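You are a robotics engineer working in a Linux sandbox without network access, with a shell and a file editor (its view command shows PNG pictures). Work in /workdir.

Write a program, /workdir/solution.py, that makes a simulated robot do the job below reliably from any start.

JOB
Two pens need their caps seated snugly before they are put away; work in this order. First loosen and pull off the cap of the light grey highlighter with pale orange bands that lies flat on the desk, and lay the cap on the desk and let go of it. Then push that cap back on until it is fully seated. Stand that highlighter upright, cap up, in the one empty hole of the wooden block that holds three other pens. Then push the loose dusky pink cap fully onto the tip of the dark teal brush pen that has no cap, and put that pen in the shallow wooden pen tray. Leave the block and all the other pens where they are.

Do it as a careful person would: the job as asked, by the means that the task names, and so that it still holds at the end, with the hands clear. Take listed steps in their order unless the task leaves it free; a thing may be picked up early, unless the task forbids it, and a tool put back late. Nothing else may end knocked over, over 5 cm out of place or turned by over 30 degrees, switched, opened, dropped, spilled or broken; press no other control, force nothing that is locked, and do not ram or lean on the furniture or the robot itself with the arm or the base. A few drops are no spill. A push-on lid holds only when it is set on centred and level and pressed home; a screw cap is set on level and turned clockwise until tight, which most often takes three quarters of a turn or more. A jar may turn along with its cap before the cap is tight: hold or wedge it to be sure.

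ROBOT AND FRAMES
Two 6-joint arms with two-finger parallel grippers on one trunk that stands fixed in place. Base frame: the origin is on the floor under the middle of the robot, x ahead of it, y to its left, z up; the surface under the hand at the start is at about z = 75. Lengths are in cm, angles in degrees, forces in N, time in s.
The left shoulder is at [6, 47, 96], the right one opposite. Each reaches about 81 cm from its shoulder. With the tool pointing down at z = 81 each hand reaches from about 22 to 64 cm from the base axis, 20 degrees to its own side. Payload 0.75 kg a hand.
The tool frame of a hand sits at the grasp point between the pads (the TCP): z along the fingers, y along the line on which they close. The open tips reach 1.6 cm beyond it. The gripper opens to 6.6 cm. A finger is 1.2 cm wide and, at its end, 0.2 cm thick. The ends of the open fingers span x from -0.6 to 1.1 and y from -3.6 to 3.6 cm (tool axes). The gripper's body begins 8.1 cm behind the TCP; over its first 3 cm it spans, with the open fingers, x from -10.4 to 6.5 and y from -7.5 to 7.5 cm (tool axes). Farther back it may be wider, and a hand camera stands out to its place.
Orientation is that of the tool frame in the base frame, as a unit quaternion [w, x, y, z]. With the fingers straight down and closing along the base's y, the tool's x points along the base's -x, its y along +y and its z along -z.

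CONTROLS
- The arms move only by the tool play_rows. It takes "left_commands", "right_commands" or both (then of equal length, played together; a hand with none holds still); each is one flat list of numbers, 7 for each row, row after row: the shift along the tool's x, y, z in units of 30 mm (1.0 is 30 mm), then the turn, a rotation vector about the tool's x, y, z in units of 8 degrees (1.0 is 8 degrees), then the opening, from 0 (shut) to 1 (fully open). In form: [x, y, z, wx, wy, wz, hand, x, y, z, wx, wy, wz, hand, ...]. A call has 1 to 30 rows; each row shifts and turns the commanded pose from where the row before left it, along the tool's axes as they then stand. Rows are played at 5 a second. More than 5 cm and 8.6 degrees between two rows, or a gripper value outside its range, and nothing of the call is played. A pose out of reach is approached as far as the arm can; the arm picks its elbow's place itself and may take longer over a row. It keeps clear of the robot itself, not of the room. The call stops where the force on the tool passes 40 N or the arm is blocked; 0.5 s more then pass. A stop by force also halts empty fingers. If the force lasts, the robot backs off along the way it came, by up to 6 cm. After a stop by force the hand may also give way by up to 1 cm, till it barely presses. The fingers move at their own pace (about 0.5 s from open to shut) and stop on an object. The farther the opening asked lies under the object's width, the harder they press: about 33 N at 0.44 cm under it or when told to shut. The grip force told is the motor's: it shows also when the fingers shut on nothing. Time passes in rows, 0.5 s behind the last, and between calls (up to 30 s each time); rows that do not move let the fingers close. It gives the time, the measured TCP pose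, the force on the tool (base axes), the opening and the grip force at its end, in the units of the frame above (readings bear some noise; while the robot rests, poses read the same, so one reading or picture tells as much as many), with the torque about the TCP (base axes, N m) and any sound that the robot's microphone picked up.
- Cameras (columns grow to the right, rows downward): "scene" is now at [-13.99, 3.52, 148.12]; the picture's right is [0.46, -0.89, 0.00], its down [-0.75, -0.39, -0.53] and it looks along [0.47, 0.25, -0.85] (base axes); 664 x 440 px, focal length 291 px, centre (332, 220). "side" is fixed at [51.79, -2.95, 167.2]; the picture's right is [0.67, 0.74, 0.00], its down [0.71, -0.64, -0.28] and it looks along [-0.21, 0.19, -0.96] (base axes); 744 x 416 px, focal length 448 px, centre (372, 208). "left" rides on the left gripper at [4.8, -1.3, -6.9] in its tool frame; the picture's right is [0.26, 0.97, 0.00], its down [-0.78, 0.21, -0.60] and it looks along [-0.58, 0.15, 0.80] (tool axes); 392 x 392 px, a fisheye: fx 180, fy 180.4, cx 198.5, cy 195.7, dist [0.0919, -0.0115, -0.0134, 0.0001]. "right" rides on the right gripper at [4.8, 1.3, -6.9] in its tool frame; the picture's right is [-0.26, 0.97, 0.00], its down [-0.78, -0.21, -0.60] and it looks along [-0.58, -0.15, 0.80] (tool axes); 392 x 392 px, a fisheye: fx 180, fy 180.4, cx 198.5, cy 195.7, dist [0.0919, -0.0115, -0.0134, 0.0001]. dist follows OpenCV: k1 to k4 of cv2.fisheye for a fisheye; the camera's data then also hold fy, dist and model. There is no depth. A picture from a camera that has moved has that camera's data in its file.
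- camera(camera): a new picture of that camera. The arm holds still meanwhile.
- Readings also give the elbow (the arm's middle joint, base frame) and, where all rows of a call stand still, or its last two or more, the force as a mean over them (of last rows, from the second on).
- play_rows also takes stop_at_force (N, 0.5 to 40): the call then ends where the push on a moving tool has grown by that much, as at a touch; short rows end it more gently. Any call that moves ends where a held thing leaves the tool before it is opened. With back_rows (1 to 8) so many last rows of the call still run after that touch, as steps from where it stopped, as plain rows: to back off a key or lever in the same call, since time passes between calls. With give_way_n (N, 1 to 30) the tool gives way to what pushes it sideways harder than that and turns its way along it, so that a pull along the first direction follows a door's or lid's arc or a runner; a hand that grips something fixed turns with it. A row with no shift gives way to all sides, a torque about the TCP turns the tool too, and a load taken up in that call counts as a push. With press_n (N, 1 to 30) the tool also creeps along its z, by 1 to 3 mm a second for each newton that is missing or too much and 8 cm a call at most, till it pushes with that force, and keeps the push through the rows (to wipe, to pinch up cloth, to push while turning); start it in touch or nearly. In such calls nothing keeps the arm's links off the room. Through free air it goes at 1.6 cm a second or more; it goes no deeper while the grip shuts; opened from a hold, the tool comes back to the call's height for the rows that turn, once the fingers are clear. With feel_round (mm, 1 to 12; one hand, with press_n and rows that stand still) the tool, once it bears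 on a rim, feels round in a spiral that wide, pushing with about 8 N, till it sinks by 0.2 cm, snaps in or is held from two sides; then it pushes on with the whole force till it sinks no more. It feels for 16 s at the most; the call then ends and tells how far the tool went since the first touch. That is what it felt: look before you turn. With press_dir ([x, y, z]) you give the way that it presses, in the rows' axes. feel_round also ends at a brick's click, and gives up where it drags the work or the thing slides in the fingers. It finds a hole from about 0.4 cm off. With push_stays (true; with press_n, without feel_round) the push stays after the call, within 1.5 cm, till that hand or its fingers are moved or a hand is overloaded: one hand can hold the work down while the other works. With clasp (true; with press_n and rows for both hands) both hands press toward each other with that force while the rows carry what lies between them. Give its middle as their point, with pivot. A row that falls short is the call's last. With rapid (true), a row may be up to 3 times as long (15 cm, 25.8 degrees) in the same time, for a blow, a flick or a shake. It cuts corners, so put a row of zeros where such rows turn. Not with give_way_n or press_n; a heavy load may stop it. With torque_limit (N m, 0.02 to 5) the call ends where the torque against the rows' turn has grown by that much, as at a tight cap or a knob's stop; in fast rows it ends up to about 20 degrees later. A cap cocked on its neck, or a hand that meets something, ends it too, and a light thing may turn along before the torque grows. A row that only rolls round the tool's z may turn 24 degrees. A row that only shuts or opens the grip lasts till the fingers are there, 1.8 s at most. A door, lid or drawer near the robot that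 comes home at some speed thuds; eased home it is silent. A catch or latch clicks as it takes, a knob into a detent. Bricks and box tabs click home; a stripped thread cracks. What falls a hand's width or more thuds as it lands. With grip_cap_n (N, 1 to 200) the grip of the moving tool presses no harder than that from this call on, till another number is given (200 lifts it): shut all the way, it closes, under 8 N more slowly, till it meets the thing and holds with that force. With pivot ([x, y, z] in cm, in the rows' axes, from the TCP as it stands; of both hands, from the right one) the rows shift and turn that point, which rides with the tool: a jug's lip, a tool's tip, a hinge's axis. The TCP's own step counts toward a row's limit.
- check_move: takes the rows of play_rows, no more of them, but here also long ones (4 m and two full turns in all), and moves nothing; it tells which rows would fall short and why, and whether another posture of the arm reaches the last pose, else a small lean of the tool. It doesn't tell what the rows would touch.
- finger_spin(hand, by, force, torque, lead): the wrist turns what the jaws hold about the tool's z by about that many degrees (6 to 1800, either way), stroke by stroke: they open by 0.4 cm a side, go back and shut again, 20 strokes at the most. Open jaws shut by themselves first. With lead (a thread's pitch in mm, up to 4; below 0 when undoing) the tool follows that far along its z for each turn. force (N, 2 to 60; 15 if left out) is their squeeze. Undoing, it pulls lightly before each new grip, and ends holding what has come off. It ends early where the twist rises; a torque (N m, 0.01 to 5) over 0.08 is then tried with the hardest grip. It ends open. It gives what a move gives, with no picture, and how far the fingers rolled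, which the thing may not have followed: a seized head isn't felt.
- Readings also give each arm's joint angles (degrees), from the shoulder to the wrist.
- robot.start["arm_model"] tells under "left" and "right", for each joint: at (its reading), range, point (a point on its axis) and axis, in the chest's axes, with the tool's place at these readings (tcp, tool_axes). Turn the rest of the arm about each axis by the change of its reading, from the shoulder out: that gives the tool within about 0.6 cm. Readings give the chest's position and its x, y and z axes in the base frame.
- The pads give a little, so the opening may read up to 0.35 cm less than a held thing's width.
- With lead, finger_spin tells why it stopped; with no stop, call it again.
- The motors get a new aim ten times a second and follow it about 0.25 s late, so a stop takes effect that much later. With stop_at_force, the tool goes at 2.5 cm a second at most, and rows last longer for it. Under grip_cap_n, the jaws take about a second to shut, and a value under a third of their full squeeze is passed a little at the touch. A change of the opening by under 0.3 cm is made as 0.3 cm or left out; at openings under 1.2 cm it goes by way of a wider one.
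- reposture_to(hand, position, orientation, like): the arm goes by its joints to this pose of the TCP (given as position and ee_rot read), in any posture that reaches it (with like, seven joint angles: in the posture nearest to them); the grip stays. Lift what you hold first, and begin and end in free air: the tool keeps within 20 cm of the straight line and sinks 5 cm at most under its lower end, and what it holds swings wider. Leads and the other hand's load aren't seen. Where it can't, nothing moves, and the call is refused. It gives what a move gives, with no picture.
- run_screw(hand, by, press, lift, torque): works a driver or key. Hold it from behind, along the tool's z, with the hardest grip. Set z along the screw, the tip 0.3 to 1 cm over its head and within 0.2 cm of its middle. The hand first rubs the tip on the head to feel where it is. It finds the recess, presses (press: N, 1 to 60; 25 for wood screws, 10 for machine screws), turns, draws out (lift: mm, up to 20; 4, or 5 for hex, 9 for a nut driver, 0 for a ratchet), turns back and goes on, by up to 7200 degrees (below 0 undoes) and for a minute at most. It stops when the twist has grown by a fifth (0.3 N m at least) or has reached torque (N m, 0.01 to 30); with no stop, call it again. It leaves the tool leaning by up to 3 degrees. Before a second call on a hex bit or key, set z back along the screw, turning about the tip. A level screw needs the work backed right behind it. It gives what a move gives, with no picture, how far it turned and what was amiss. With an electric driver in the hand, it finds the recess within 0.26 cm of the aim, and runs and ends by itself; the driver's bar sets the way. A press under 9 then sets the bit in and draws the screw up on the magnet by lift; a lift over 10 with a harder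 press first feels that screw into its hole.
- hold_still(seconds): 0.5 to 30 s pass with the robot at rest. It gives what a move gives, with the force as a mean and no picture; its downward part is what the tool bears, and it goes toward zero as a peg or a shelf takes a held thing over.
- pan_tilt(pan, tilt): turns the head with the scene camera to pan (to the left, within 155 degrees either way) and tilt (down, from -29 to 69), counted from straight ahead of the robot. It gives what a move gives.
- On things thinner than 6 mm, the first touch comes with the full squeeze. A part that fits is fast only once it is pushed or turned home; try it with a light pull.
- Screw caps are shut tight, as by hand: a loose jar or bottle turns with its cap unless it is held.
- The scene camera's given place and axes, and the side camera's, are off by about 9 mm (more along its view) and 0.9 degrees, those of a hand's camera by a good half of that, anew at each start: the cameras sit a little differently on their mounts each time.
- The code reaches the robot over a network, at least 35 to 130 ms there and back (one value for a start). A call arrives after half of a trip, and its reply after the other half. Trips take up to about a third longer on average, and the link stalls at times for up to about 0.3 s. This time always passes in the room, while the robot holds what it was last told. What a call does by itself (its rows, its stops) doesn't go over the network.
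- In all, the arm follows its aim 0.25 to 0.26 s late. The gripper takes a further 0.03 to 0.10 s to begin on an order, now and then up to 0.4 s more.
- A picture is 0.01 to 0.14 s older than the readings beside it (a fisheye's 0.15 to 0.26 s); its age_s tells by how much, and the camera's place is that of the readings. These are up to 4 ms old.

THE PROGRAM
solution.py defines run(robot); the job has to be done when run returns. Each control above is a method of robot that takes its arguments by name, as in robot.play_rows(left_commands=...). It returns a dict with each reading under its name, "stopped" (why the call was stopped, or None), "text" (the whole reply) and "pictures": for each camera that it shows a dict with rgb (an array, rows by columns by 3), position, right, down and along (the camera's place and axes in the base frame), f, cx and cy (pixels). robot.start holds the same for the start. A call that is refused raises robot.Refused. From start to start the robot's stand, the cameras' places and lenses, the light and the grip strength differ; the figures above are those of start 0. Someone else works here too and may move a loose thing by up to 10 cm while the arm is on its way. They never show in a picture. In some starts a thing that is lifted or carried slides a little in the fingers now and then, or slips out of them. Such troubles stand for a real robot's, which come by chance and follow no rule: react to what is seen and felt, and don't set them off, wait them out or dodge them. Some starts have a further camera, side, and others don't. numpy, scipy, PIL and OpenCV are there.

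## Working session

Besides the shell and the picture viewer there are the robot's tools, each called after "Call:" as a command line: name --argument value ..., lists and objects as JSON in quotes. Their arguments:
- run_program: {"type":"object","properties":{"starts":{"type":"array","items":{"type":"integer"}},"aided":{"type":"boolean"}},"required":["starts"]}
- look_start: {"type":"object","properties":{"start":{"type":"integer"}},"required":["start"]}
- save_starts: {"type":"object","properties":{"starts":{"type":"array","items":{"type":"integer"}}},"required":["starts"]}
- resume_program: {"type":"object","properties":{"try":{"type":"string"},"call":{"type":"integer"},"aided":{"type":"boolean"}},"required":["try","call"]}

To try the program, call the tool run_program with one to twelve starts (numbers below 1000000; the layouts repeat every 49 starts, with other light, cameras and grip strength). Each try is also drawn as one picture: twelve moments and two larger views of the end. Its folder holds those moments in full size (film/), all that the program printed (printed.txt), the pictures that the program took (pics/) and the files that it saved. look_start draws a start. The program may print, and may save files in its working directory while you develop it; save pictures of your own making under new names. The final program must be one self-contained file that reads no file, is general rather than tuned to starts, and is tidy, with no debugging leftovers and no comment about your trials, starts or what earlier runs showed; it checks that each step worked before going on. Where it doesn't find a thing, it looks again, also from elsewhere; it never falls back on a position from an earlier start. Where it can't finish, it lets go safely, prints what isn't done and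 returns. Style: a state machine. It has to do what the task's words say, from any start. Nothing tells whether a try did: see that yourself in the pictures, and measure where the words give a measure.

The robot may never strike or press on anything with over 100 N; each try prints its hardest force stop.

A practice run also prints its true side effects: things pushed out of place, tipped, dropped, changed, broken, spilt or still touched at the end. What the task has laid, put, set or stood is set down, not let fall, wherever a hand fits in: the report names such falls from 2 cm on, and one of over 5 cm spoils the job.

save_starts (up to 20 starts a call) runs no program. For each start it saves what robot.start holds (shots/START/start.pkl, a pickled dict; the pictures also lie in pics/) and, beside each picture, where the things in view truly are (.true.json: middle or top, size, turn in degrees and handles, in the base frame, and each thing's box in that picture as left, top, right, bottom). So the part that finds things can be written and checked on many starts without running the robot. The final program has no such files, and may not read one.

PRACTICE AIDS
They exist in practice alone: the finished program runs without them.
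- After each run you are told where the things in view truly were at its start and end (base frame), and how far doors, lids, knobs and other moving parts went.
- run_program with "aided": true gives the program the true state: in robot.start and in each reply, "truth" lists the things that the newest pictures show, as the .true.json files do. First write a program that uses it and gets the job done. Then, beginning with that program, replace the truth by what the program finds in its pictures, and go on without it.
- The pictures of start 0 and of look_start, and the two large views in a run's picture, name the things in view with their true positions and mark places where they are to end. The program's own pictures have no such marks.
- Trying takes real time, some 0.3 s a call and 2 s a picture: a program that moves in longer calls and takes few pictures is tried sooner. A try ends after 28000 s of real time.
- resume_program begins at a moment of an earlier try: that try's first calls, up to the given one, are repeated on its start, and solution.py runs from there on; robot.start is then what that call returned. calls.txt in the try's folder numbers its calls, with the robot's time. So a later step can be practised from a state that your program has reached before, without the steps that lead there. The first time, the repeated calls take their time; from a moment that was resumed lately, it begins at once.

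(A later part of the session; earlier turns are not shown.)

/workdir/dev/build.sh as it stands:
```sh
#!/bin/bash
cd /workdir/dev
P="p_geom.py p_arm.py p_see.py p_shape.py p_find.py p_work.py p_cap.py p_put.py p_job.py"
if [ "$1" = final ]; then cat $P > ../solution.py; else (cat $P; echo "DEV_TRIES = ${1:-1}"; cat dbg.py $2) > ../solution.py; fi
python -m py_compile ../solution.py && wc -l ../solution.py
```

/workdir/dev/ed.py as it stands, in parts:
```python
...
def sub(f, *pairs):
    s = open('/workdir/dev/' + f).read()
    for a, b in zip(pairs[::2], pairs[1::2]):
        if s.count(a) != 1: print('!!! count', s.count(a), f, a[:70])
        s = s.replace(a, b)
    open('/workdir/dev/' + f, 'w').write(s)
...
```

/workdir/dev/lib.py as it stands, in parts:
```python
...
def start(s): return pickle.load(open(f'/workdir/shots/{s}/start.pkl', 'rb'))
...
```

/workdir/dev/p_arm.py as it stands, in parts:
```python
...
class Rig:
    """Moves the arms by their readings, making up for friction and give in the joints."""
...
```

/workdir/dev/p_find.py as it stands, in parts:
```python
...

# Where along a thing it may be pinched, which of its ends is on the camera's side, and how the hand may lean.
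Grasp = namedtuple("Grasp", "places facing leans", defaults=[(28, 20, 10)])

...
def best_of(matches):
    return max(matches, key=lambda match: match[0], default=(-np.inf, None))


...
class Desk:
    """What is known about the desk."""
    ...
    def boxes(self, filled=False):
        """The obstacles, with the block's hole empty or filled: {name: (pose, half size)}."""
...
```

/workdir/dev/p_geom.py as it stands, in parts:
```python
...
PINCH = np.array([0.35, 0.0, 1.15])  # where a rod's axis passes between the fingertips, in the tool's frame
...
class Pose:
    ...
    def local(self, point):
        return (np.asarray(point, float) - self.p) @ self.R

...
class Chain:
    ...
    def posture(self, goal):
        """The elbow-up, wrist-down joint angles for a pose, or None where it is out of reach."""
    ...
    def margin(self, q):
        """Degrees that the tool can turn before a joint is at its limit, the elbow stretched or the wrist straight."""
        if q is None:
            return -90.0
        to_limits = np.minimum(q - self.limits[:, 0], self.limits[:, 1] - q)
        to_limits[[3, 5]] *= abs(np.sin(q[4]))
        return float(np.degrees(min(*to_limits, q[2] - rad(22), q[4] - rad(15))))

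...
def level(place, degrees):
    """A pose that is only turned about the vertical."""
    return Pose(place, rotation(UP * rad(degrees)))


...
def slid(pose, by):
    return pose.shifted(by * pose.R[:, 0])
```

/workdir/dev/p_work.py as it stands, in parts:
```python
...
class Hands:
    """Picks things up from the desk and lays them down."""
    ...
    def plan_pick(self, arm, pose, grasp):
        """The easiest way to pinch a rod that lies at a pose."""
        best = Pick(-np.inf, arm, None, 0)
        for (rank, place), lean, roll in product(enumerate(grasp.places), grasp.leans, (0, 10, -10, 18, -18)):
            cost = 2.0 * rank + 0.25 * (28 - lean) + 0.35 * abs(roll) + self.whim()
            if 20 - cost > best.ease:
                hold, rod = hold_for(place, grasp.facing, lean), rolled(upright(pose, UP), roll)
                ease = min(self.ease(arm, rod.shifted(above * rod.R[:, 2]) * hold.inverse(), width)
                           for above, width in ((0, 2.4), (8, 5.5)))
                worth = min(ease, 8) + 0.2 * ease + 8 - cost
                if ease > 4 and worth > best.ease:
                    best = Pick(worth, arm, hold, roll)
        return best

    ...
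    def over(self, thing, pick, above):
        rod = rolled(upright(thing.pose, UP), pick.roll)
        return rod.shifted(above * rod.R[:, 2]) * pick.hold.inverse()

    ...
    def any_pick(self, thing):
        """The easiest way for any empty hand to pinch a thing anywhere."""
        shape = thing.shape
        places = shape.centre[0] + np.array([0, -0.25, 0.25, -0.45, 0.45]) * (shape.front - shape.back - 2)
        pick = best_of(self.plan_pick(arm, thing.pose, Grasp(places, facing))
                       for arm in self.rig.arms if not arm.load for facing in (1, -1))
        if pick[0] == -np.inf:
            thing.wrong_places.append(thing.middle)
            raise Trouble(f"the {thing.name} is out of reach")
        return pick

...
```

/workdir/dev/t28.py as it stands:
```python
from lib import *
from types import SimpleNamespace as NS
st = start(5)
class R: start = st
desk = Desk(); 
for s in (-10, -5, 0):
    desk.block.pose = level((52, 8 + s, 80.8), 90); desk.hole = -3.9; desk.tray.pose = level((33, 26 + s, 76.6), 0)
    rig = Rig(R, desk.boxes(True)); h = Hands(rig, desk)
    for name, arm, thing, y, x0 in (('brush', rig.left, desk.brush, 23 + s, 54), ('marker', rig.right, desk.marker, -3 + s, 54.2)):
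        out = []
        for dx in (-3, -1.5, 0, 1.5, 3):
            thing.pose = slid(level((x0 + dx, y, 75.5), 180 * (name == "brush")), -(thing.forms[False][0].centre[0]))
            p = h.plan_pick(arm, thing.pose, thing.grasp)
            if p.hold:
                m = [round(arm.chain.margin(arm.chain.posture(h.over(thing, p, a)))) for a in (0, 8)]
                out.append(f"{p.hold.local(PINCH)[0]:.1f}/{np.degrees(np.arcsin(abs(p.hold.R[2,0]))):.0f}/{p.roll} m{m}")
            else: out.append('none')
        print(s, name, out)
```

```bash
cd /workdir/dev; cat p_cap.py; cat p_put.py; grep -n "MARKER_\|BRUSH_" p_shape.py | head -30
```

```text
# ---------------------------------------------------------------- pulling a cap off and pushing it on

Stance = namedtuple("Stance", "worth roll pose balls")


class Capping:
    """One hand holds a pen and the other its cap, face to face over the desk."""

    def __init__(self, hands, pen, pen_arm):
        self.hands, self.rig, self.pen, self.cap = hands, hands.rig, pen, pen.cap
        self.pen_arm, self.cap_arm = pen_arm, hands.rig.other(pen_arm)

    def poses(self):
        return self.pen_arm.hand * self.pen.hold, self.cap_arm.hand * self.cap.hold

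    def misfit(self):
        """The cap's mouth against the pen's shoulder: cm along the pen, cm aside, degrees of tilt."""
        pen, cap = self.poses()
        mouth = pen.local(cap.p)
        return mouth[0], norm(mouth[1:]), angle_between(pen.R[:, 0], cap.R[:, 0])

    def joined(self):
        """Whether the cap in the one hand may be over the tip in the other."""
        if self.cap_arm.load is not self.cap:
            return False
        gap, aside, _ = self.misfit()
        return -6 < gap < self.pen.tip_length + 1 and aside < 3

    def hand_over(self):
        """A pen that has left its fingers may hang in the cap, and so counts as the load of the cap's hand."""
        pen = self.pen
        pen.hold, pen.first_hold, pen.capped, pen.in_doubt = self.cap.hold, self.cap.first_hold, True, True
        self.pen_arm.load, self.cap_arm.load = None, pen

    def stances(self, arm, frame, clearance):
        """The ways in which an arm can hold its part on an axis, rated by ease, room and the bare desk behind."""
        hold = self.pen.hold if arm is self.pen_arm else self.cap.hold
        for roll in range(-60, 61, 15):
            pose = rolled(frame, roll)
            hand = pose * hold.inverse()
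            q = arm.chain.posture(hand)
            margin = arm.chain.margin(q)
            if margin < 3:
                continue
            balls, eye = arm.balls(q, 2.0, loaded=False), (hand * arm.mount).p
            rays = frame.point(np.outer((-2, 1, 4, 7), EX)) - eye
            backdrop = np.minimum(clearance(eye + rays * (DESK - eye[2]) / rays[:, 2:]), 3).mean()
            room = min(self.rig.room(balls), 3.8)
            if height(balls) > 3.5 and room > 1.8:
                yield Stance(2.4 * min(margin, 20) + 0.3 * margin + 6 * backdrop + 4 * room, roll, pose, balls)

    def plan(self):
        """Poses of pen and cap, joined, that both arms reach well and that their cameras see from two sides."""
        clearance, best = self.hands.desk.clearance(), (-np.inf, None, None)
        for x, y, turn in product((35, 38, 41), range(-20, 5, 6), range(-20, 21, 10)):
            frame = level((x, y, DESK + 9), 90 * self.cap_arm.outward[1] + turn)
            for pen, cap in product(*(self.stances(arm, frame, clearance) for arm in (self.pen_arm, self.cap_arm))):
                askew = abs(abs(pen.roll - cap.roll) - 90)
                worth = pen.worth + cap.worth + min(clearance(frame.p[None])[0], 8) - 0.15 * askew + self.hands.whim()
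                if askew < 20 and worth > best[0] and ball_gap(pen.balls, cap.balls) > 1.2:
                    best = (worth, pen.pose, cap.pose)
        if best[1] is None:
            raise Trouble("there is no room for both hands to work")
        return best[1:]

    def shows_cap(self):
        """Whether the camera of the pen's hand shows the cap on the pen."""
        look = Look(self.rig, self.pen_arm)
        view, pose = look.views[self.pen_arm], look.loads[self.pen_arm].place()
        bare, capped = (view.climb(self.pen.forms[form][1], pose, IN_HAND)[0] for form in (False, True))
        return capped > bare - 0.12

    def clasp(self):
        """The empty hand takes hold of the cap that is on the pen."""
        rig, arm, pen, cap = self.rig, self.cap_arm, self.pen, self.cap
        cap.hold = hold_for(cap.grasp.places[0], cap.grasp.facing, 28)
        pen_pose, cap_pose = self.plan()
        rig.travel(self.pen_arm, pen_pose * pen.hold.inverse())
        if not self.shows_cap():
            pen.capped, pen.in_doubt = False, True
            raise Trouble(f"the {cap.name} has come off the pen")
        rig.grip(arm, 5.0)
        rig.travel(arm, cap_pose.shifted(7 * cap_pose.R[:, 2]) * cap.hold.inverse())
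        for above, width, slack in ((3, 4.5, FAR), (1.2, 3.0, NEAR), (-0.15, 3.0, NEAR), (-0.15, 2.2, NEAR)):
            look = Look(rig, self.pen_arm, arm)
            look.see_load(self.pen_arm)
            look.see(arm, pen.shape, look.loads[self.pen_arm], slack, 0.35, pen.name)
            look.keep()
            seat = upright(self.poses()[0], cap_pose.R[:, 2])
            rig.grip(arm, width)
            rig.move({arm: seat.shifted(above * seat.R[:, 2]) * cap.hold.inverse()}, 0.12, 2)
        rig.grip(arm, 0)
        if not arm.pinches:
            raise Trouble(f"the fingers missed the {cap.name}")
        cap.hold = cap.first_hold = centred(arm.hand.inverse() * self.poses()[0])
        arm.load, pen.capped, pen.in_doubt = cap, False, True

    def observe(self, slack=NEAR, close=True):
        """Both cameras look at both things. Gives the misfit, and whether both cameras saw it."""
        pen_arm, cap_arm = self.pen_arm, self.cap_arm
        look, (pen, cap) = Look(self.rig, pen_arm, cap_arm), self.pen.with_cap_at(self.misfit()[0])
        look.see_load(pen_arm, pen)
        look.see_load(cap_arm, cap)
        look.see(cap_arm, pen, look.loads[pen_arm], slack, 0.25, self.pen.name)
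        from_both_sides = close and look.see(pen_arm, cap, look.loads[cap_arm], slack, 0.3)
        look.keep()
        return *self.misfit(), from_both_sides

    def align(self, gap, free=True):
        """Brings pen and cap into line, the mouth so far from the shoulder. The arm that is more at ease moves."""
        pen, cap = self.poses()
        arm = max(self.rig.arms, key=lambda arm: arm.chain.margin(arm.q))
        own, other = (cap, slid(pen, gap)) if arm is self.cap_arm else (slid(pen, gap), cap)
        goal = arm.hand.turned(turning(own.R[:, 0], other.R[:, 0]), own.p).shifted(other.p - own.p)
        self.rig.move({arm: goal}, 0.1, 3, free)

    def draw_apart(self, stays=None):
        """Draws the cap straight off the tip, starting from poses of the hands."""
        goals = dict(stays or {arm: arm.hand for arm in self.rig.arms})
        goals[self.cap_arm] = goals[self.cap_arm].shifted(self.poses()[0].R[:, 0] * (self.pen.tip_length + 2.5))
        self.rig.move(goals, free=False)

    def pull_off(self):
        rig, axis = self.rig, self.poses()[0].R[:, 0]
        stays = {arm: arm.hand for arm in rig.arms}
        parted = rig.squeeze({self.pen_arm: -axis, self.cap_arm: axis}, np.arange(2, 21.0),
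                             lambda: "pop" in rig.sounds or self.misfit()[0] > 1.2)
        if not parted:
            self.let_go()
            raise Trouble(f"the {self.cap.name} does not come off")
        self.draw_apart(stays)
        if self.observe(close=False)[0] < self.pen.tip_length:
            raise Trouble(f"the {self.cap.name} is not clear of the pen")
        self.pen.in_doubt = False

    def meet(self):
        """Brings pen and cap face to face, the cap a little drawn back, so that its camera sees more of the pen."""
        pen_pose, cap_pose = self.plan()
        goals = {self.pen_arm: pen_pose * self.pen.hold.inverse(), self.cap_arm: cap_pose * self.cap.hold.inverse()}
        mover = max(goals, key=lambda arm: arm.chain.margin(arm.chain.posture(goals[arm])))
        apart = cap_pose.R @ [self.pen.tip_length + 2, 0, 3]
        goals[mover] = goals[mover].shifted(apart if mover is self.cap_arm else -apart)
        for arm in (self.rig.other(mover), mover):
            self.rig.travel(arm, goals[arm])
        self.observe(FAR, False)

    def thread(self):
        """Slides the cap over the tip by sight: on while they are in line, back where the rim catches."""
        wanted = clear = self.pen.tip_length + 0.7
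        over_nib = self.pen.tip[-1][0] + 0.4
        self.pen.in_doubt = True
        for _ in range(30):
            self.align(wanted, free=wanted >= over_nib)
            gap, aside, tilt, from_both_sides = self.observe()
            if gap < (0.7 if wanted > 0.1 else 1.05) and aside < 0.25:
                return
            if aside > 0.4:
                wanted = clear
            elif aside > 0.2 or gap > wanted + 0.45:
                wanted = min(gap + 0.5, clear)
            elif tilt < 2.5 and (wanted < over_nib or aside < 0.12 and from_both_sides):
                wanted = over_nib if wanted > over_nib + 0.3 else max(min(wanted, gap) - 1.2, 0.1)
        raise Trouble(f"the {self.cap.name} does not go over the tip")

    def press(self):
        """Pushes the cap home till it snaps, and leaves it on the pen."""
        rig = self.rig
        for _ in range(3):
            axis = self.poses()[0].R[:, 0]
            ended = rig.squeeze({self.pen_arm: axis, self.cap_arm: -axis}, np.arange(4, 27.0, 2),
                                lambda: "snap" in rig.sounds or self.misfit()[0] < -1.6)
            rig.play({arm: [arm.rest(arm.q)] * 2 for arm in rig.arms})
            snapped = "snap" in rig.sounds
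            if ended and not snapped:
                raise Trouble(f"the {self.cap.name} has gone past the tip")
            if self.observe()[0] < 0.4 and snapped:
                self.let_go()
                self.pen.in_doubt = False
                return
            self.align(0.3, free=False)
        raise Trouble(f"the {self.cap.name} does not snap on")

    def let_go(self):
        """The cap stays on the pen, and its hand withdraws."""
        arm, away = self.cap_arm, self.poses()[1].R @ [0.4, 0, 1]
        arm.load, self.pen.capped = None, True
        self.rig.play({arm: [arm.rest(arm.q)] * 2 for arm in self.rig.arms})
        self.rig.grip(arm, 3.5)
        self.rig.move({arm: arm.hand.shifted(6 * away)}, free=False)


# ---------------------------------------------------------------- putting the pens away

STANDING_GRASP = Grasp((-2.0,), -1, (28, 22))
BLOCK_FAR, BLOCK_NEAR = (1.8, 1.8, 1.2, 3, 3, 5), (0.5, 0.5, 0.5, 2, 2, 2)
TRAY_FAR, TRAY_NEAR = (1.6, 1.0, 0.3, 2, 2, 3), (0.5, 0.5, 0.2, 2, 2, 2)
HOLDER_SLACK = (0.5, 0.5, 0.02, 0.2, 0.2, 3)


class Standing:
    """One hand stands the highlighter in the block's empty hole while the other one's camera watches from the side."""

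    def __init__(self, hands, arm):
        self.hands, self.rig, self.desk = hands, hands.rig, hands.desk
        self.pen, self.arm, self.watcher = hands.desk.marker, arm, hands.rig.other(arm)
        self.behind = None  # the direction from which the hand comes

    def pen_at(self, above):
        """The pen upright, with its foot so far over the hole's mouth."""
        return Pose(self.desk.mouth() + (above - self.pen.shape.back) * UP, turning(EX, UP))

    def hand_at(self, above, behind):
        return upright(self.pen_at(above), behind) * self.pen.hold.inverse()

    def misfit(self):
        """The pen against the hole: cm that its foot is over the mouth, cm aside at the mouth, degrees of tilt."""
        pen, mouth = self.arm.hand * self.pen.hold, self.desk.mouth()
        foot = pen.point(self.pen.shape.back * EX)
        nearest = pen.point(max(self.pen.shape.back, pen.local(mouth)[0]) * EX)
        return foot[2] - mouth[2], norm((nearest - mouth)[:2]), angle_between(pen.R[:, 0], UP)

    def plan(self):
        def ease(behind):
            return min(self.hands.ease(self.arm, self.hand_at(above, behind), 3.6) for above in (4, 0, -HOLE_DEPTH))

        free_end = self.desk.block.pose.R[:, 0] * np.sign(self.desk.hole)
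        worth, self.behind = best_of((ease(way) + 4 * way @ free_end, way) for way in map(heading, range(0, 360, 10)))
        if worth < 0:
            raise Trouble("the hole is out of reach")

    def watch(self):
        """Takes the other hand's camera to where it sees the hole across the first one's line of sight."""
        arm, best = self.watcher, (-np.inf, None)
        self.plan()
        others = np.vstack([self.arm.balls(self.arm.chain.posture(self.hand_at(above, self.behind)))
                            for above in (4, -HOLE_DEPTH)])
        for turn, spin in product((-110, -95, -80, -65, 65, 80, 95, 110), range(-60, 61, 20)):
            way = rotation(UP * rad(turn)) @ -self.behind * np.cos(rad(38)) - UP * np.sin(rad(38))
            right = unit(np.cross(way, UP))
            axes = np.column_stack([right, np.cross(way, right), way]) @ rotation(UP * rad(spin)) @ rotation(EX * -0.4)
            goal = Pose(self.desk.mouth() + 3 * UP - 20 * way, axes) * arm.mount.inverse()
            ease = self.hands.ease(arm, goal, 6.6)
            if ease > 0:
                balls = arm.balls(arm.chain.posture(goal), 6.6)
                room = min(ball_gap(balls, others), self.rig.room(balls), 5)
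                cost = 0.2 * abs(abs(turn) - 90) + 0.08 * abs(spin) + self.hands.whim()
                best = best_of([best, (ease + 6 * room - cost, goal)])
        if best[1] is None:
            raise Trouble("the hole cannot be watched")
        self.rig.grip(arm, 6.6)
        self.rig.travel(arm, best[1])
        self.observe([arm], BLOCK_FAR)

    def observe(self, arms, slack):
        """Looks at the block, and with the holding hand also at the pen."""
        look, block = Look(self.rig, *arms), self.desk.block
        body = Body(block.pose, HOLDER_SLACK)
        look.see_holder(self.watcher, block, body, slack)
        if self.arm in arms:
            depth = -self.misfit()[0]
            showing = self.pen.above_hole(depth)
            look.see_holder(self.arm, block, body, slack, 0.15 if depth > 0 else 0.3)
            look.see(self.watcher, showing, look.loads[self.arm], NEAR, 0.25, self.pen.name)
            look.see(self.arm, showing, look.loads[self.arm], (0.2, 0.08, 0.2, 0, 1, 1))
        look.keep()
        block.pose = body.pose
        self.rig.boxes = self.desk.boxes()
        return look

    def insert(self):
        """Lowers the pen into the hole by sight, going on only while it is in line."""
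        rig, arm, both = self.rig, self.arm, [self.watcher, self.arm]
        self.plan()
        rig.travel(arm, self.hand_at(3.5, self.behind).shifted(2.5 * self.behind))
        self.observe(both, BLOCK_FAR)
        wanted = clear = 0.9
        for _ in range(18):
            rig.move({arm: self.hand_at(wanted, self.behind)}, 0.1, 2 if wanted > 0 else 1, wanted > 0)
            self.observe(both, BLOCK_NEAR)
            above, aside, tilt = self.misfit()
            if above < 0.65 - HOLE_DEPTH and aside < 0.5:
                return
            if aside > 0.5 or (wanted < 0 and above > -0.3):
                wanted = clear
            elif wanted < 0 or (aside < 0.12 and tilt < 2.5):
                wanted = max(min(wanted, above) - 2.05, 0.2 - HOLE_DEPTH)
        raise Trouble(f"the {self.pen.name} does not go into the hole")

    def lift_out(self):
        """Lifts the pen clear of the block, if it is in or at the hole."""
        above, aside, _ = self.misfit()
        if above < 2 and aside < 2.5:
            self.rig.move({self.arm: self.arm.hand.shifted((2.5 - above) * UP)}, free=False)

    def let_go(self):
        """Opens the hand, draws it back, and checks that the pen stands."""
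        arm = self.arm
        self.rig.play({arm: [arm.rest(arm.q)]})
        arm.load, self.pen.last_place = None, self.desk.mouth()
        self.rig.grip(arm, 3.6)
        self.rig.move({arm: arm.hand.shifted(6 * self.behind + 2 * UP)}, free=False)
        if not self.stands():
            raise Trouble(f"the {self.pen.name} does not stand in the hole")

    def stands(self):
        """Whether the watching camera shows the pen in the hole, all the way down and with its cap on."""
        view, home = self.observe([self.watcher], BLOCK_NEAR).views[self.watcher], self.pen_at(-HOLE_DEPTH)
        score, pose = view.climb(self.pen.above_hole(HOLE_DEPTH), home, (0.3, 0.2, 0.2, 0, 2, 2))
        return score > 0.4 and norm(pose.p - home.p) < 1.0


class Laying:
    """One hand lays the brush pen on the free part of the tray's floor, by sight of the rim."""

    def __init__(self, hands, arm):
        self.hands, self.rig, self.desk = hands, hands.rig, hands.desk
        self.pen, self.arm, self.tray = hands.desk.brush, arm, hands.desk.tray.pose

    def leeway(self, pose):
        """How far the pen, at a pose in the tray's frame, is from the walls at its ends and from what is beside it."""
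        points = self.pen.balls(pose)[:, :2]
        beside = min(points[:, 1].min() - self.desk.lane[0], self.desk.lane[1] - points[:, 1].max())
        return TRAY_HALF[0] - np.abs(points[:, 0]).max() - 0.5 * abs(pose.R[1, 0]), beside - self.pen.shape.radius

    def plan(self):
        """A pose for the pen in the tray's frame. Lying a little aslant, it has more room at its ends."""
        middle, best = (0, self.desk.lane.mean(), TRAY_FLOOR - TRAY_RIM + self.pen.shape.radius), (-np.inf, None)
        for slant, turn in product(range(-22, 23, 2), (0, 180)):
            pose = slid(level(middle, slant + turn), -self.pen.shape.centre[0])
            ends, beside = self.leeway(pose)
            ease = self.hands.ease(self.arm, self.tray * pose * self.pen.hold.inverse())
            if beside > 0.5 and ease > 1:
                best = best_of([best, (min(ends, beside - 0.2) + 0.01 * ease, pose)])
        if best[1] is None:
            raise Trouble("the tray has no free place in reach")
        return best[1]

    def observe(self, far):
        """Looks at the rim around the free lane. From afar, the search starts at several places across the tray."""
        look, tray = Look(self.rig, self.arm), self.desk.tray
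        slack, sweep = (TRAY_FAR, (0, -1.5, 1.5, -3, 3)) if far else (TRAY_NEAR, (0,))
        score, seen = best_of(look.views[self.arm].climb(tray.shape, self.tray.shifted(by * self.tray.R[:, 1]), slack)
                              for by in sweep)
        if score < 0.29:
            raise Trouble("the tray does not show where it should be")
        body = Body(self.tray, (*slack[:2], *HOLDER_SLACK[2:]))
        look.add(self.arm, tray.shape, body, seen)
        if self.arm.load:
            look.see_load(self.arm)
        look.keep()
        self.tray = body.pose
        return look

    def lay(self):
        """Comes down by sight, and lets go only where it feels the floor and not the rim."""
        rig, arm, pen, place = self.rig, self.arm, self.pen, self.plan()

        def hand_at(above):
            return (self.tray * place).shifted(above * UP) * pen.hold.inverse()

        rig.travel(arm, hand_at(7.0), hand_at(0))
        for _ in range(2):
            for above in (4.2, 2.8, 1.8, 1.5):
                self.observe(far=above > 2)
                rig.move({arm: hand_at(above)}, 0.15, 2)
            if self.hands.lower(arm, self.tray * place) < 0.95:
                self.hands.release(arm, self.tray * place)
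                return self.check()
            rig.move({arm: hand_at(7.0)}, free=False)
        raise Trouble(f"the {pen.name} does not go down into the tray")

    def check(self):
        """From above the tray: that the capped pen lies within its walls."""
        pen = self.pen
        look, body = self.observe(far=True), Body(pen.pose, (1, 1, 0.3, 0, 3, 5))
        look.see(self.arm, pen.shape, body, (1, 1, 0.3, 0, 2, 4), 0.45, pen.name)
        pen.pose = body.pose
        pen.last_place = pen.middle
        if not inside(pen.balls(pen.pose)[:, :3], self.tray, TRAY_HALF + 0.2).all():
            raise Trouble(f"the {pen.name} lies on the tray's rim")
109:MARKER_BARREL = [(-10.0, -9.4, 0.48, 0.54, GREY), (-9.4, -2.75, 0.54, 0.55, GREY), (-2.75, -2.13, 0.55, 0.55, ORANGE),
112:MARKER_TIP = [(0.0, 0.9, 0.44, 0.42, GREY), (0.9, 1.75, 0.42, 0.27, GREY), (1.75, 2.35, 0.18, 0.18, ORANGE)]
113:MARKER_CAP = [(0.0, 2.75, 0.55, 0.55, SLATE), (2.75, 3.13, 0.55, 0.55, STEEL), (3.13, 3.6, 0.55, 0.53, SLATE)]
114:BRUSH_BARREL = [(-14.05, -8.0, 0.38, 0.5, TEAL), (-8.0, 0.0, 0.5, 0.5, TEAL)]
115:BRUSH_TIP = [(0.0, 1.3, 0.42, 0.42, TEAL), (1.3, 2.7, 0.42, 0.22, TEAL), (2.7, 3.85, 0.2, 0.05, NIB)]
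116:BRUSH_CAP = [(0.0, 1.6, 0.64, 0.64, TEAL), (1.6, 4.8, 0.64, 0.64, PINK)]
```

```bash
cd /workdir/dev; export OMP_NUM_THREADS=1; cat ed.py; sed -n 1,125p p_shape.py; ./build.sh final >/dev/null; python t28.py
```

```text
import sys
def sub(f, *pairs):
    s = open('/workdir/dev/' + f).read()
    for a, b in zip(pairs[::2], pairs[1::2]):
        if s.count(a) != 1: print('!!! count', s.count(a), f, a[:70])
        s = s.replace(a, b)
    open('/workdir/dev/' + f, 'w').write(s)
def between(f, a, b, new):
    s = open('/workdir/dev/' + f).read()
    i = s.index(a); j = s.index(b, i + 1) if b else len(s)
    open('/workdir/dev/' + f, 'w').write(s[:i] + new + s[j:])


# ---------------------------------------------------------------- what the things look like

# Colours, as steps in colour_features from that of the desk.
WOOD, PALE, SHADE = (0, 0, 0), (-0.06, 0.1, 0.04), (0, -0.01, -0.12)
HOLLOW, BLACK = (0.06, -0.1, -0.22), (-0.25, 0.3, -0.4)
GREY, ORANGE, SLATE, STEEL = (-0.3, 0.4, 0.1), (0.03, 0.13, 0.08), (-0.32, 0.36, -0.11), (-0.3, 0.32, 0.1)
TEAL, PINK, NIB, DARK = (-0.58, 0.43, -0.17), (0.14, 0.25, -0.1), (0.02, 0.07, -0.2), (0, 0.08, -0.24)


class Outline:
    """Straight edges (start, end, step in colour, probe depth); seen from outside, they run clockwise."""

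    def __init__(self, edges, spacing):
        rows = []
        for start, end, contrast, depth in edges:
            start, end = np.array(start, float), np.array(end, float)
            count = max(round(norm(end - start) / (spacing * depth)), 2)
            rows += [(start + (end - start) * (k + 0.5) / count, unit(end - start), contrast, depth)
                     for k in range(count)]
        self.points, self.tangents, self.contrast, self.depth = (np.array(part, np.float32) for part in zip(*rows))
        self.weight, self.centre = np.ones(len(rows), np.float32), self.points.mean(axis=0)

    def edges(self, eyes):
        size = (len(eyes), *self.points.shape)
        return np.broadcast_to(self.points, size), np.broadcast_to(self.tangents, size)


def rectangle(middle, half, contrast, depth):
    corners = np.array([(1, 1, 0), (1, -1, 0), (-1, -1, 0), (-1, 1, 0)]) * [*half, 0] + middle
    return [(corners[k - 1], corners[k], contrast, depth) for k in range(4)]


class Group:
    """Several shapes as one: (shape, pose, weight)."""

    def __init__(self, parts):
        self.parts, self.centre = parts, parts[0][0].centre
        self.contrast = np.concatenate([shape.contrast for shape, _, _ in parts])
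        self.depth = np.concatenate([shape.depth for shape, _, _ in parts])
        self.weight = np.concatenate([shape.weight * weight for shape, _, weight in parts])

    def edges(self, eyes):
        found = [(pose, *shape.edges(pose.local(eyes))) for shape, pose, _ in self.parts]
        return (np.hstack([pose.point(points) for pose, points, _ in found]).astype(np.float32),
                np.hstack([tangents @ pose.R.T for pose, _, tangents in found]).astype(np.float32))


class Rod:
    """A round thing along x, made of pieces (from x, to x, radius there, radius here, colour).

    A pen has its origin at its shoulder and a cap at its mouth, so that both have one pose when the cap is seated.
    behind and before are the colours beyond its two ends, None for an end that does not show. Where it lies alone,
    sides that run on beyond its ends count against it.
    """

    def __init__(self, pieces, behind=WOOD, before=WOOD, alone=False):
        self.pieces, self.back, self.front = pieces, pieces[0][0], pieces[-1][1]
        self.centre, self.radius = EX * (self.back + self.front) / 2, max(piece[2] for piece in pieces)
        rows = []  # x, radius, angle from the eye, slope, facing (0 side, 1 ring, 2 end), contrast, depth, weight
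        for k, (start, end, first, last, colour) in enumerate(pieces):
            count = max(round((end - start) / (0.35 if end > -4 else 0.6)), 1)
            for share in (np.arange(count) + 0.5) / count:
                radius = first + share * (last - first)
                rows += [(start + share * (end - start), radius, side * 90, (last - first) / (end - start), 0,
                          colour, min(0.6 * radius, 0.25), 1.0) for side in (1, -1)]
            beyond = pieces[k + 1][4] if k + 1 < len(pieces) else before or colour
            depth = min(0.25, 0.45 * min(piece[1] - piece[0] for piece in pieces[k:k + 2]))
            rows += [(end, last, turn, 0, 2 if beyond is WOOD else 1, np.subtract(colour, beyond), depth, 2.0)
                     for turn in (-25, 25)]
        rows += [(self.back, pieces[0][2], turn, 0, -2 if behind is WOOD else -1,
                  np.subtract(pieces[0][4], behind or pieces[0][4]), 0.25, 2.0) for turn in (-25, 25)]
        if alone:
            rows += [(end + way * beyond, self.radius, side * 90, 0, 0, piece[4], 0.25, -3.0)
                     for end, way, piece in ((self.back, -1, pieces[0]), (self.front, 1, pieces[-1]))
                     for beyond, side in product((0.9, 1.3, 1.7, 2.1), (1, -1))]
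        self.x, self.r, turn, self.slope, self.facing, self.contrast, self.depth, self.weight = (
            np.array(part, np.float32) for part in zip(*(row for row in rows if norm(row[5]) > 0.2)))
        self.turn = rad(turn)

    def edges(self, eyes):
        ring = self.facing != 0
        far = np.hypot(eyes[:, 1], eyes[:, 2])[:, None]
        end_on = (np.abs(self.facing) == 2) & ((eyes[:, :1] - self.x) * self.facing > 0)
        turn = np.where(ring, self.turn + np.pi * end_on, self.turn * (1 - np.minimum(self.r / far, 0.5) / 1.57))
        turn = (turn + np.arctan2(eyes[:, 2], eyes[:, 1])[:, None]).astype(np.float32)
        cos, sin, zero = np.cos(turn), np.sin(turn), np.zeros_like(turn)
        around = np.stack([zero, -sin, cos], -1) * (np.sign(self.facing) * (1 - 2 * end_on))[..., None]
        lengthwise = np.stack([zero + 1, self.slope * cos, self.slope * sin], -1) * -np.sign(self.turn)[:, None]
        return (np.stack([self.x + zero, self.r * cos, self.r * sin], -1),
                np.where(ring[:, None], around, lengthwise).astype(np.float32))


FINGER_EDGE = np.array([(1.46, 1.56, -1.5), (0.83, 0.26, 1.6), (0.83, 0, 1.6), (-0.13, 0, 1.6), (-1.98, 0.51, -3.5)])
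FINGER_HULL = np.vstack([FINGER_EDGE, [(1.46, 0.31, -1.5), (1.9, 0.7, -4.5), (2.0, 3.6, -3.2), (-3.5, 1.0, -8),
                                       (-3.5, 4.0, -8)]])


def fingertips(width):
    """The silhouette of both fingertips in the tool's frame."""
    edges = []
    for sign in (1, -1):
        corners = (FINGER_EDGE + [0, width / 2, 0]) * [1, sign, 1]
        edges += [(*corners[first:first + 2][::-sign], BLACK, 0.12) for first in (0, 2, 3)]
    return Outline(edges, 2.5)


MARKER_BARREL = [(-10.0, -9.4, 0.48, 0.54, GREY), (-9.4, -2.75, 0.54, 0.55, GREY), (-2.75, -2.13, 0.55, 0.55, ORANGE),
                 (-2.13, -1.81, 0.55, 0.55, GREY), (-1.81, -1.19, 0.55, 0.55, ORANGE), (-1.19, -0.87, 0.55, 0.55, GREY),
                 (-0.87, -0.25, 0.55, 0.55, ORANGE), (-0.25, 0.0, 0.55, 0.55, GREY)]
MARKER_TIP = [(0.0, 0.9, 0.44, 0.42, GREY), (0.9, 1.75, 0.42, 0.27, GREY), (1.75, 2.35, 0.18, 0.18, ORANGE)]
MARKER_CAP = [(0.0, 2.75, 0.55, 0.55, SLATE), (2.75, 3.13, 0.55, 0.55, STEEL), (3.13, 3.6, 0.55, 0.53, SLATE)]
BRUSH_BARREL = [(-14.05, -8.0, 0.38, 0.5, TEAL), (-8.0, 0.0, 0.5, 0.5, TEAL)]
BRUSH_TIP = [(0.0, 1.3, 0.42, 0.42, TEAL), (1.3, 2.7, 0.42, 0.22, TEAL), (2.7, 3.85, 0.2, 0.05, NIB)]
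BRUSH_CAP = [(0.0, 1.6, 0.64, 0.64, TEAL), (1.6, 4.8, 0.64, 0.64, PINK)]

BLOCK_HALF, HOLE_DEPTH, PENS_ABOVE = np.array([5.6, 2.3, 2.9]), 5.4, 8.2
HOLES = np.array([-3.9, -1.3, 1.3, 3.9])
TRAY_HALF, TRAY_FLOOR, TRAY_RIM = np.array([9.9, 12.0]), 0.5, 1.6


def block_shape(empty):
    """The block's top with one hole empty, and pens in the others. Its origin is the middle of the top."""
    pen = Rod([(0.4, PENS_ABOVE, 0.52, 0.55, DARK)])
-10 brush ['-2.2/10/0 m[10, 16]', '-2.2/10/0 m[6, 12]', '-2.2/10/10 m[9, 17]', '-2.2/10/18 m[8, 18]', '-1.6/10/18 m[6, 16]']
-10 marker ['-3.5/28/0 m[20, 29]', '-4.2/28/0 m[21, 29]', '-4.2/28/10 m[10, 17]', '-3.5/20/10 m[20, 24]', '-3.5/20/10 m[18, 24]']
-5 brush ['-2.2/20/0 m[9, 15]', '-2.2/10/0 m[14, 21]', '-2.2/10/0 m[11, 17]', '-2.2/10/0 m[7, 13]', '-2.2/10/10 m[8, 16]']
-5 marker ['-3.5/28/0 m[18, 26]', '-3.5/28/10 m[16, 22]', '-3.5/28/10 m[17, 24]', '-3.5/28/18 m[9, 14]', '-3.5/28/18 m[11, 16]']
0 brush ['-2.2/20/0 m[15, 22]', '-2.2/20/0 m[11, 18]', '-2.2/20/0 m[8, 14]', '-2.2/10/0 m[14, 20]', '-2.2/10/0 m[10, 16]']
0 marker ['-4.2/28/0 m[11, 19]', '-3.5/28/10 m[13, 23]', '-4.2/28/10 m[12, 22]', '-3.5/28/18 m[12, 20]', '-3.5/28/18 m[9, 21]']
```

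```bash
cd /workdir/dev; export OMP_NUM_THREADS=1; cat > e8.py <<'EOF'
from ed import *
sub('p_find.py',
'''# Where along a thing it may be pinched, which of its ends is on the camera's side, and how the hand may lean.
Grasp = namedtuple("Grasp", "places facing leans", defaults=[(28, 20, 10)])''',
'''# Where along a thing it may be pinched, which of its ends is on the camera's side, and how the hand may lean along it
# and roll about it. The more the hand rolls, the nearer to the fingertips the thing sits, and the less it may be pushed.
Grasp = namedtuple("Grasp", "places facing leans rolls", defaults=[(28, 20, 10), (0, 10, -10)])''')
sub('p_work.py',
'product(enumerate(grasp.places), grasp.leans, (0, 10, -10, 18, -18))', 'product(enumerate(grasp.places), grasp.leans, grasp.rolls)',
'''        """The easiest way for any empty hand to pinch a thing anywhere."""
        shape = thing.shape
        places = shape.centre[0] + np.array([0, -0.25, 0.25, -0.45, 0.45]) * (shape.front - shape.back - 2)
        pick = best_of(self.plan_pick(arm, thing.pose, Grasp(places, facing))
''',
'''        """The easiest way for any empty hand to pinch a thing anywhere along its stout part, only to carry it."""
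        stout = [piece for piece in thing.shape.pieces if piece[3] > 0.45]
        back, front = stout[0][0], stout[-1][1]
        places = (back + front) / 2 + np.array([0, -0.25, 0.25, -0.45, 0.45]) * (front - back - 2)
        pick = best_of(self.plan_pick(arm, thing.pose, Grasp(places, facing, rolls=(0, 10, -10, 18, -18)))
''')
EOF
PYTHONPATH=. python e8.py; awk 'length>120' p_*.py; cat build.sh; head -20 lib.py; grep -n "pinches" -A4 p_arm.py | head -30
```

```text
# and roll about it. The more the hand rolls, the nearer to the fingertips the thing sits, and the less it may be pushed.
#!/bin/bash
cd /workdir/dev
P="p_geom.py p_arm.py p_see.py p_shape.py p_find.py p_work.py p_cap.py p_put.py p_job.py"
if [ "$1" = final ]; then cat $P > ../solution.py; else (cat $P; echo "DEV_TRIES = ${1:-1}"; cat dbg.py $2) > ../solution.py; fi
python -m py_compile ../solution.py && wc -l ../solution.py
import sys, os, pickle, json, glob, time
for f in os.environ.get('PARTS', 'p_geom p_arm p_see p_shape p_find p_work p_cap p_put p_job').split():
    exec(compile(open(f'/workdir/dev/{f}.py').read(), f + '.py', 'exec'))
np.set_printoptions(precision=2, suppress=True, linewidth=200)
from mont import mont
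def tool(rep, side):
    w, x, y, z = rep[side + '_ee_rot']; return Pose(rep[side + '_position'], Rotation.from_quat([x, y, z, w]).as_matrix())
def campose(p):
    return Pose(p['position'], Rotation.from_matrix(np.array([p['right'], p['down'], p['along']]).T).as_matrix())
def shots(folder):
    """(n, side, picture, last readings, truth)"""
    st, log = pickle.load(open(f'/workdir/runs/{folder}/log.pkl', 'rb'))
    last = st; out = [(0, c, p, st, {t['name']: t for t in st.get('truth', [])}) for c, p in st['pictures'].items()]
    for n, name, kw, rep in log:
        if 'left_position' in rep: last = rep
        for c, p in rep.get('pictures', {}).items(): out.append((n, c, p, last, {t['name']: t for t in rep.get('truth', [])}))
    return out
def start(s): return pickle.load(open(f'/workdir/shots/{s}/start.pkl', 'rb'))
def overlay(view, items, Z=3, reach=2.5, crop=None, text=''):
    im = cv2.resize(np.ascontiguousarray(view.rgb[..., ::-1].astype(np.uint8)), None, fx=Z, fy=Z, interpolation=cv2.INTER_CUBIC)
44:    def pinches(self):
45-        """Whether the opening is that of fingers that have a pen or a cap across its middle."""
46-        return 0.8 < self.width < 1.7
47-
48-    @property
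```

```bash
cd /workdir/dev; export OMP_NUM_THREADS=1; cat > e9.py <<'EOF'
from ed import *
sub('p_find.py',
'''# and roll about it. The more the hand rolls, the nearer to the fingertips the thing sits, and the less it may be pushed.''',
'''# and roll about it. A hand that rolls far has the thing near its fingertips: good to carry it, but not to push it.''')
sub('p_work.py',
'if piece[3] > 0.45]', 'if min(piece[2:4]) > 0.45]',
'np.array([0, -0.25, 0.25, -0.45, 0.45]) * (front - back - 2)', 'np.array([0, -0.25, 0.25, -0.5, 0.5]) * (front - back - 2)')
EOF
PYTHONPATH=. python e9.py; awk 'length>120' p_*.py
cat > t35.py <<'EOF'
from lib import *
st = start(5)
class R: start = st
desk = Desk()
def show(h, thing, p):
    if not p.hold: return 'none'
    m = [round(p.arm.chain.margin(p.arm.chain.posture(h.over(thing, p, a)))) for a in (0, 8)]
    return f"{p.arm.side[0]} {p.hold.local(PINCH)[0]:.1f}/{np.degrees(np.arcsin(abs(p.hold.R[2,0]))):.0f}/{p.roll} f{np.sign(p.hold.R[0,0]):.0f} m{m}"
for s in (-10, -5, 0):
    desk.block.pose = level((52, 8 + s, 80.8), 90); desk.hole = -3.9; desk.tray.pose = level((33, 26 + s, 76.6), 0)
    rig = Rig(R, desk.boxes(True)); h = Hands(rig, desk)
    for name, arm, thing, y, x0 in (('brush', rig.left, desk.brush, 23 + s, 54), ('marker', rig.right, desk.marker, -3 + s, 54.2)):
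        out = []
        for dx in (-3, -1.5, 0, 1.5, 3, 6, 9):
            thing.pose = slid(level((x0 + dx, y, 75.5), 180 * (name == "brush")), -(thing.forms[False][0].centre[0]))
            p = h.plan_pick(arm, thing.pose, thing.grasp)
            if p.hold: out.append(show(h, thing, p))
            else:
                try: out.append('RELAY ' + show(h, thing, h.any_pick(thing)))
                except Trouble: out.append('OUT')
        print(s, name, out)
EOF
time python t35.py
```

```text
-10 brush ['l -2.2/10/0 f1 m[10, 16]', 'l -2.2/10/0 f1 m[6, 12]', 'l -2.2/10/10 f1 m[9, 17]', 'l -1.6/10/10 f1 m[6, 14]', 'RELAY l -4.0/28/0 f-1 m[19, 27]', 'RELAY l -4.0/28/0 f-1 m[15, 22]', 'RELAY l -4.0/28/0 f-1 m[9, 16]']
-10 marker ['r -3.5/28/0 f1 m[20, 29]', 'r -4.2/28/0 f1 m[21, 29]', 'r -4.2/28/10 f1 m[10, 17]', 'r -3.5/20/10 f1 m[20, 24]', 'r -3.5/20/10 f1 m[18, 24]', 'r -3.5/28/10 f1 m[15, 24]', 'r -3.5/28/10 f1 m[10, 19]']
-5 brush ['l -2.2/20/0 f1 m[9, 15]', 'l -2.2/10/0 f1 m[14, 21]', 'l -2.2/10/0 f1 m[11, 17]', 'l -2.2/10/0 f1 m[7, 13]', 'l -2.2/10/10 f1 m[8, 16]', 'RELAY l -4.0/28/0 f-1 m[20, 29]', 'RELAY l -4.0/28/0 f-1 m[16, 23]']
-5 marker ['r -3.5/28/0 f1 m[18, 26]', 'r -3.5/28/10 f1 m[16, 22]', 'r -3.5/28/10 f1 m[17, 24]', 'r -5.0/28/10 f1 m[17, 24]', 'RELAY r -6.1/28/10 f1 m[17, 24]', 'r -3.5/28/10 f1 m[9, 18]', 'r -5.0/28/10 f1 m[5, 15]']
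0 brush ['l -2.2/20/0 f1 m[15, 22]', 'l -2.2/20/0 f1 m[11, 18]', 'l -2.2/20/0 f1 m[8, 14]', 'l -2.2/10/0 f1 m[14, 20]', 'l -2.2/10/0 f1 m[10, 16]', 'l -1.6/10/10 f1 m[7, 15]', 'RELAY l -4.0/28/0 f-1 m[18, 23]']
0 marker ['r -4.2/28/0 f1 m[11, 19]', 'r -3.5/28/10 f1 m[13, 23]', 'r -4.2/28/10 f1 m[12, 22]', 'r -5.0/28/10 f1 m[11, 21]', 'RELAY r -3.2/28/18 f1 m[9, 20]', 'RELAY r -6.1/28/18 f1 m[9, 20]', 'RELAY r -9.0/28/18 f1 m[9, 20]']
real	0m2.521s
user	0m2.455s
sys	0m0.035s
```

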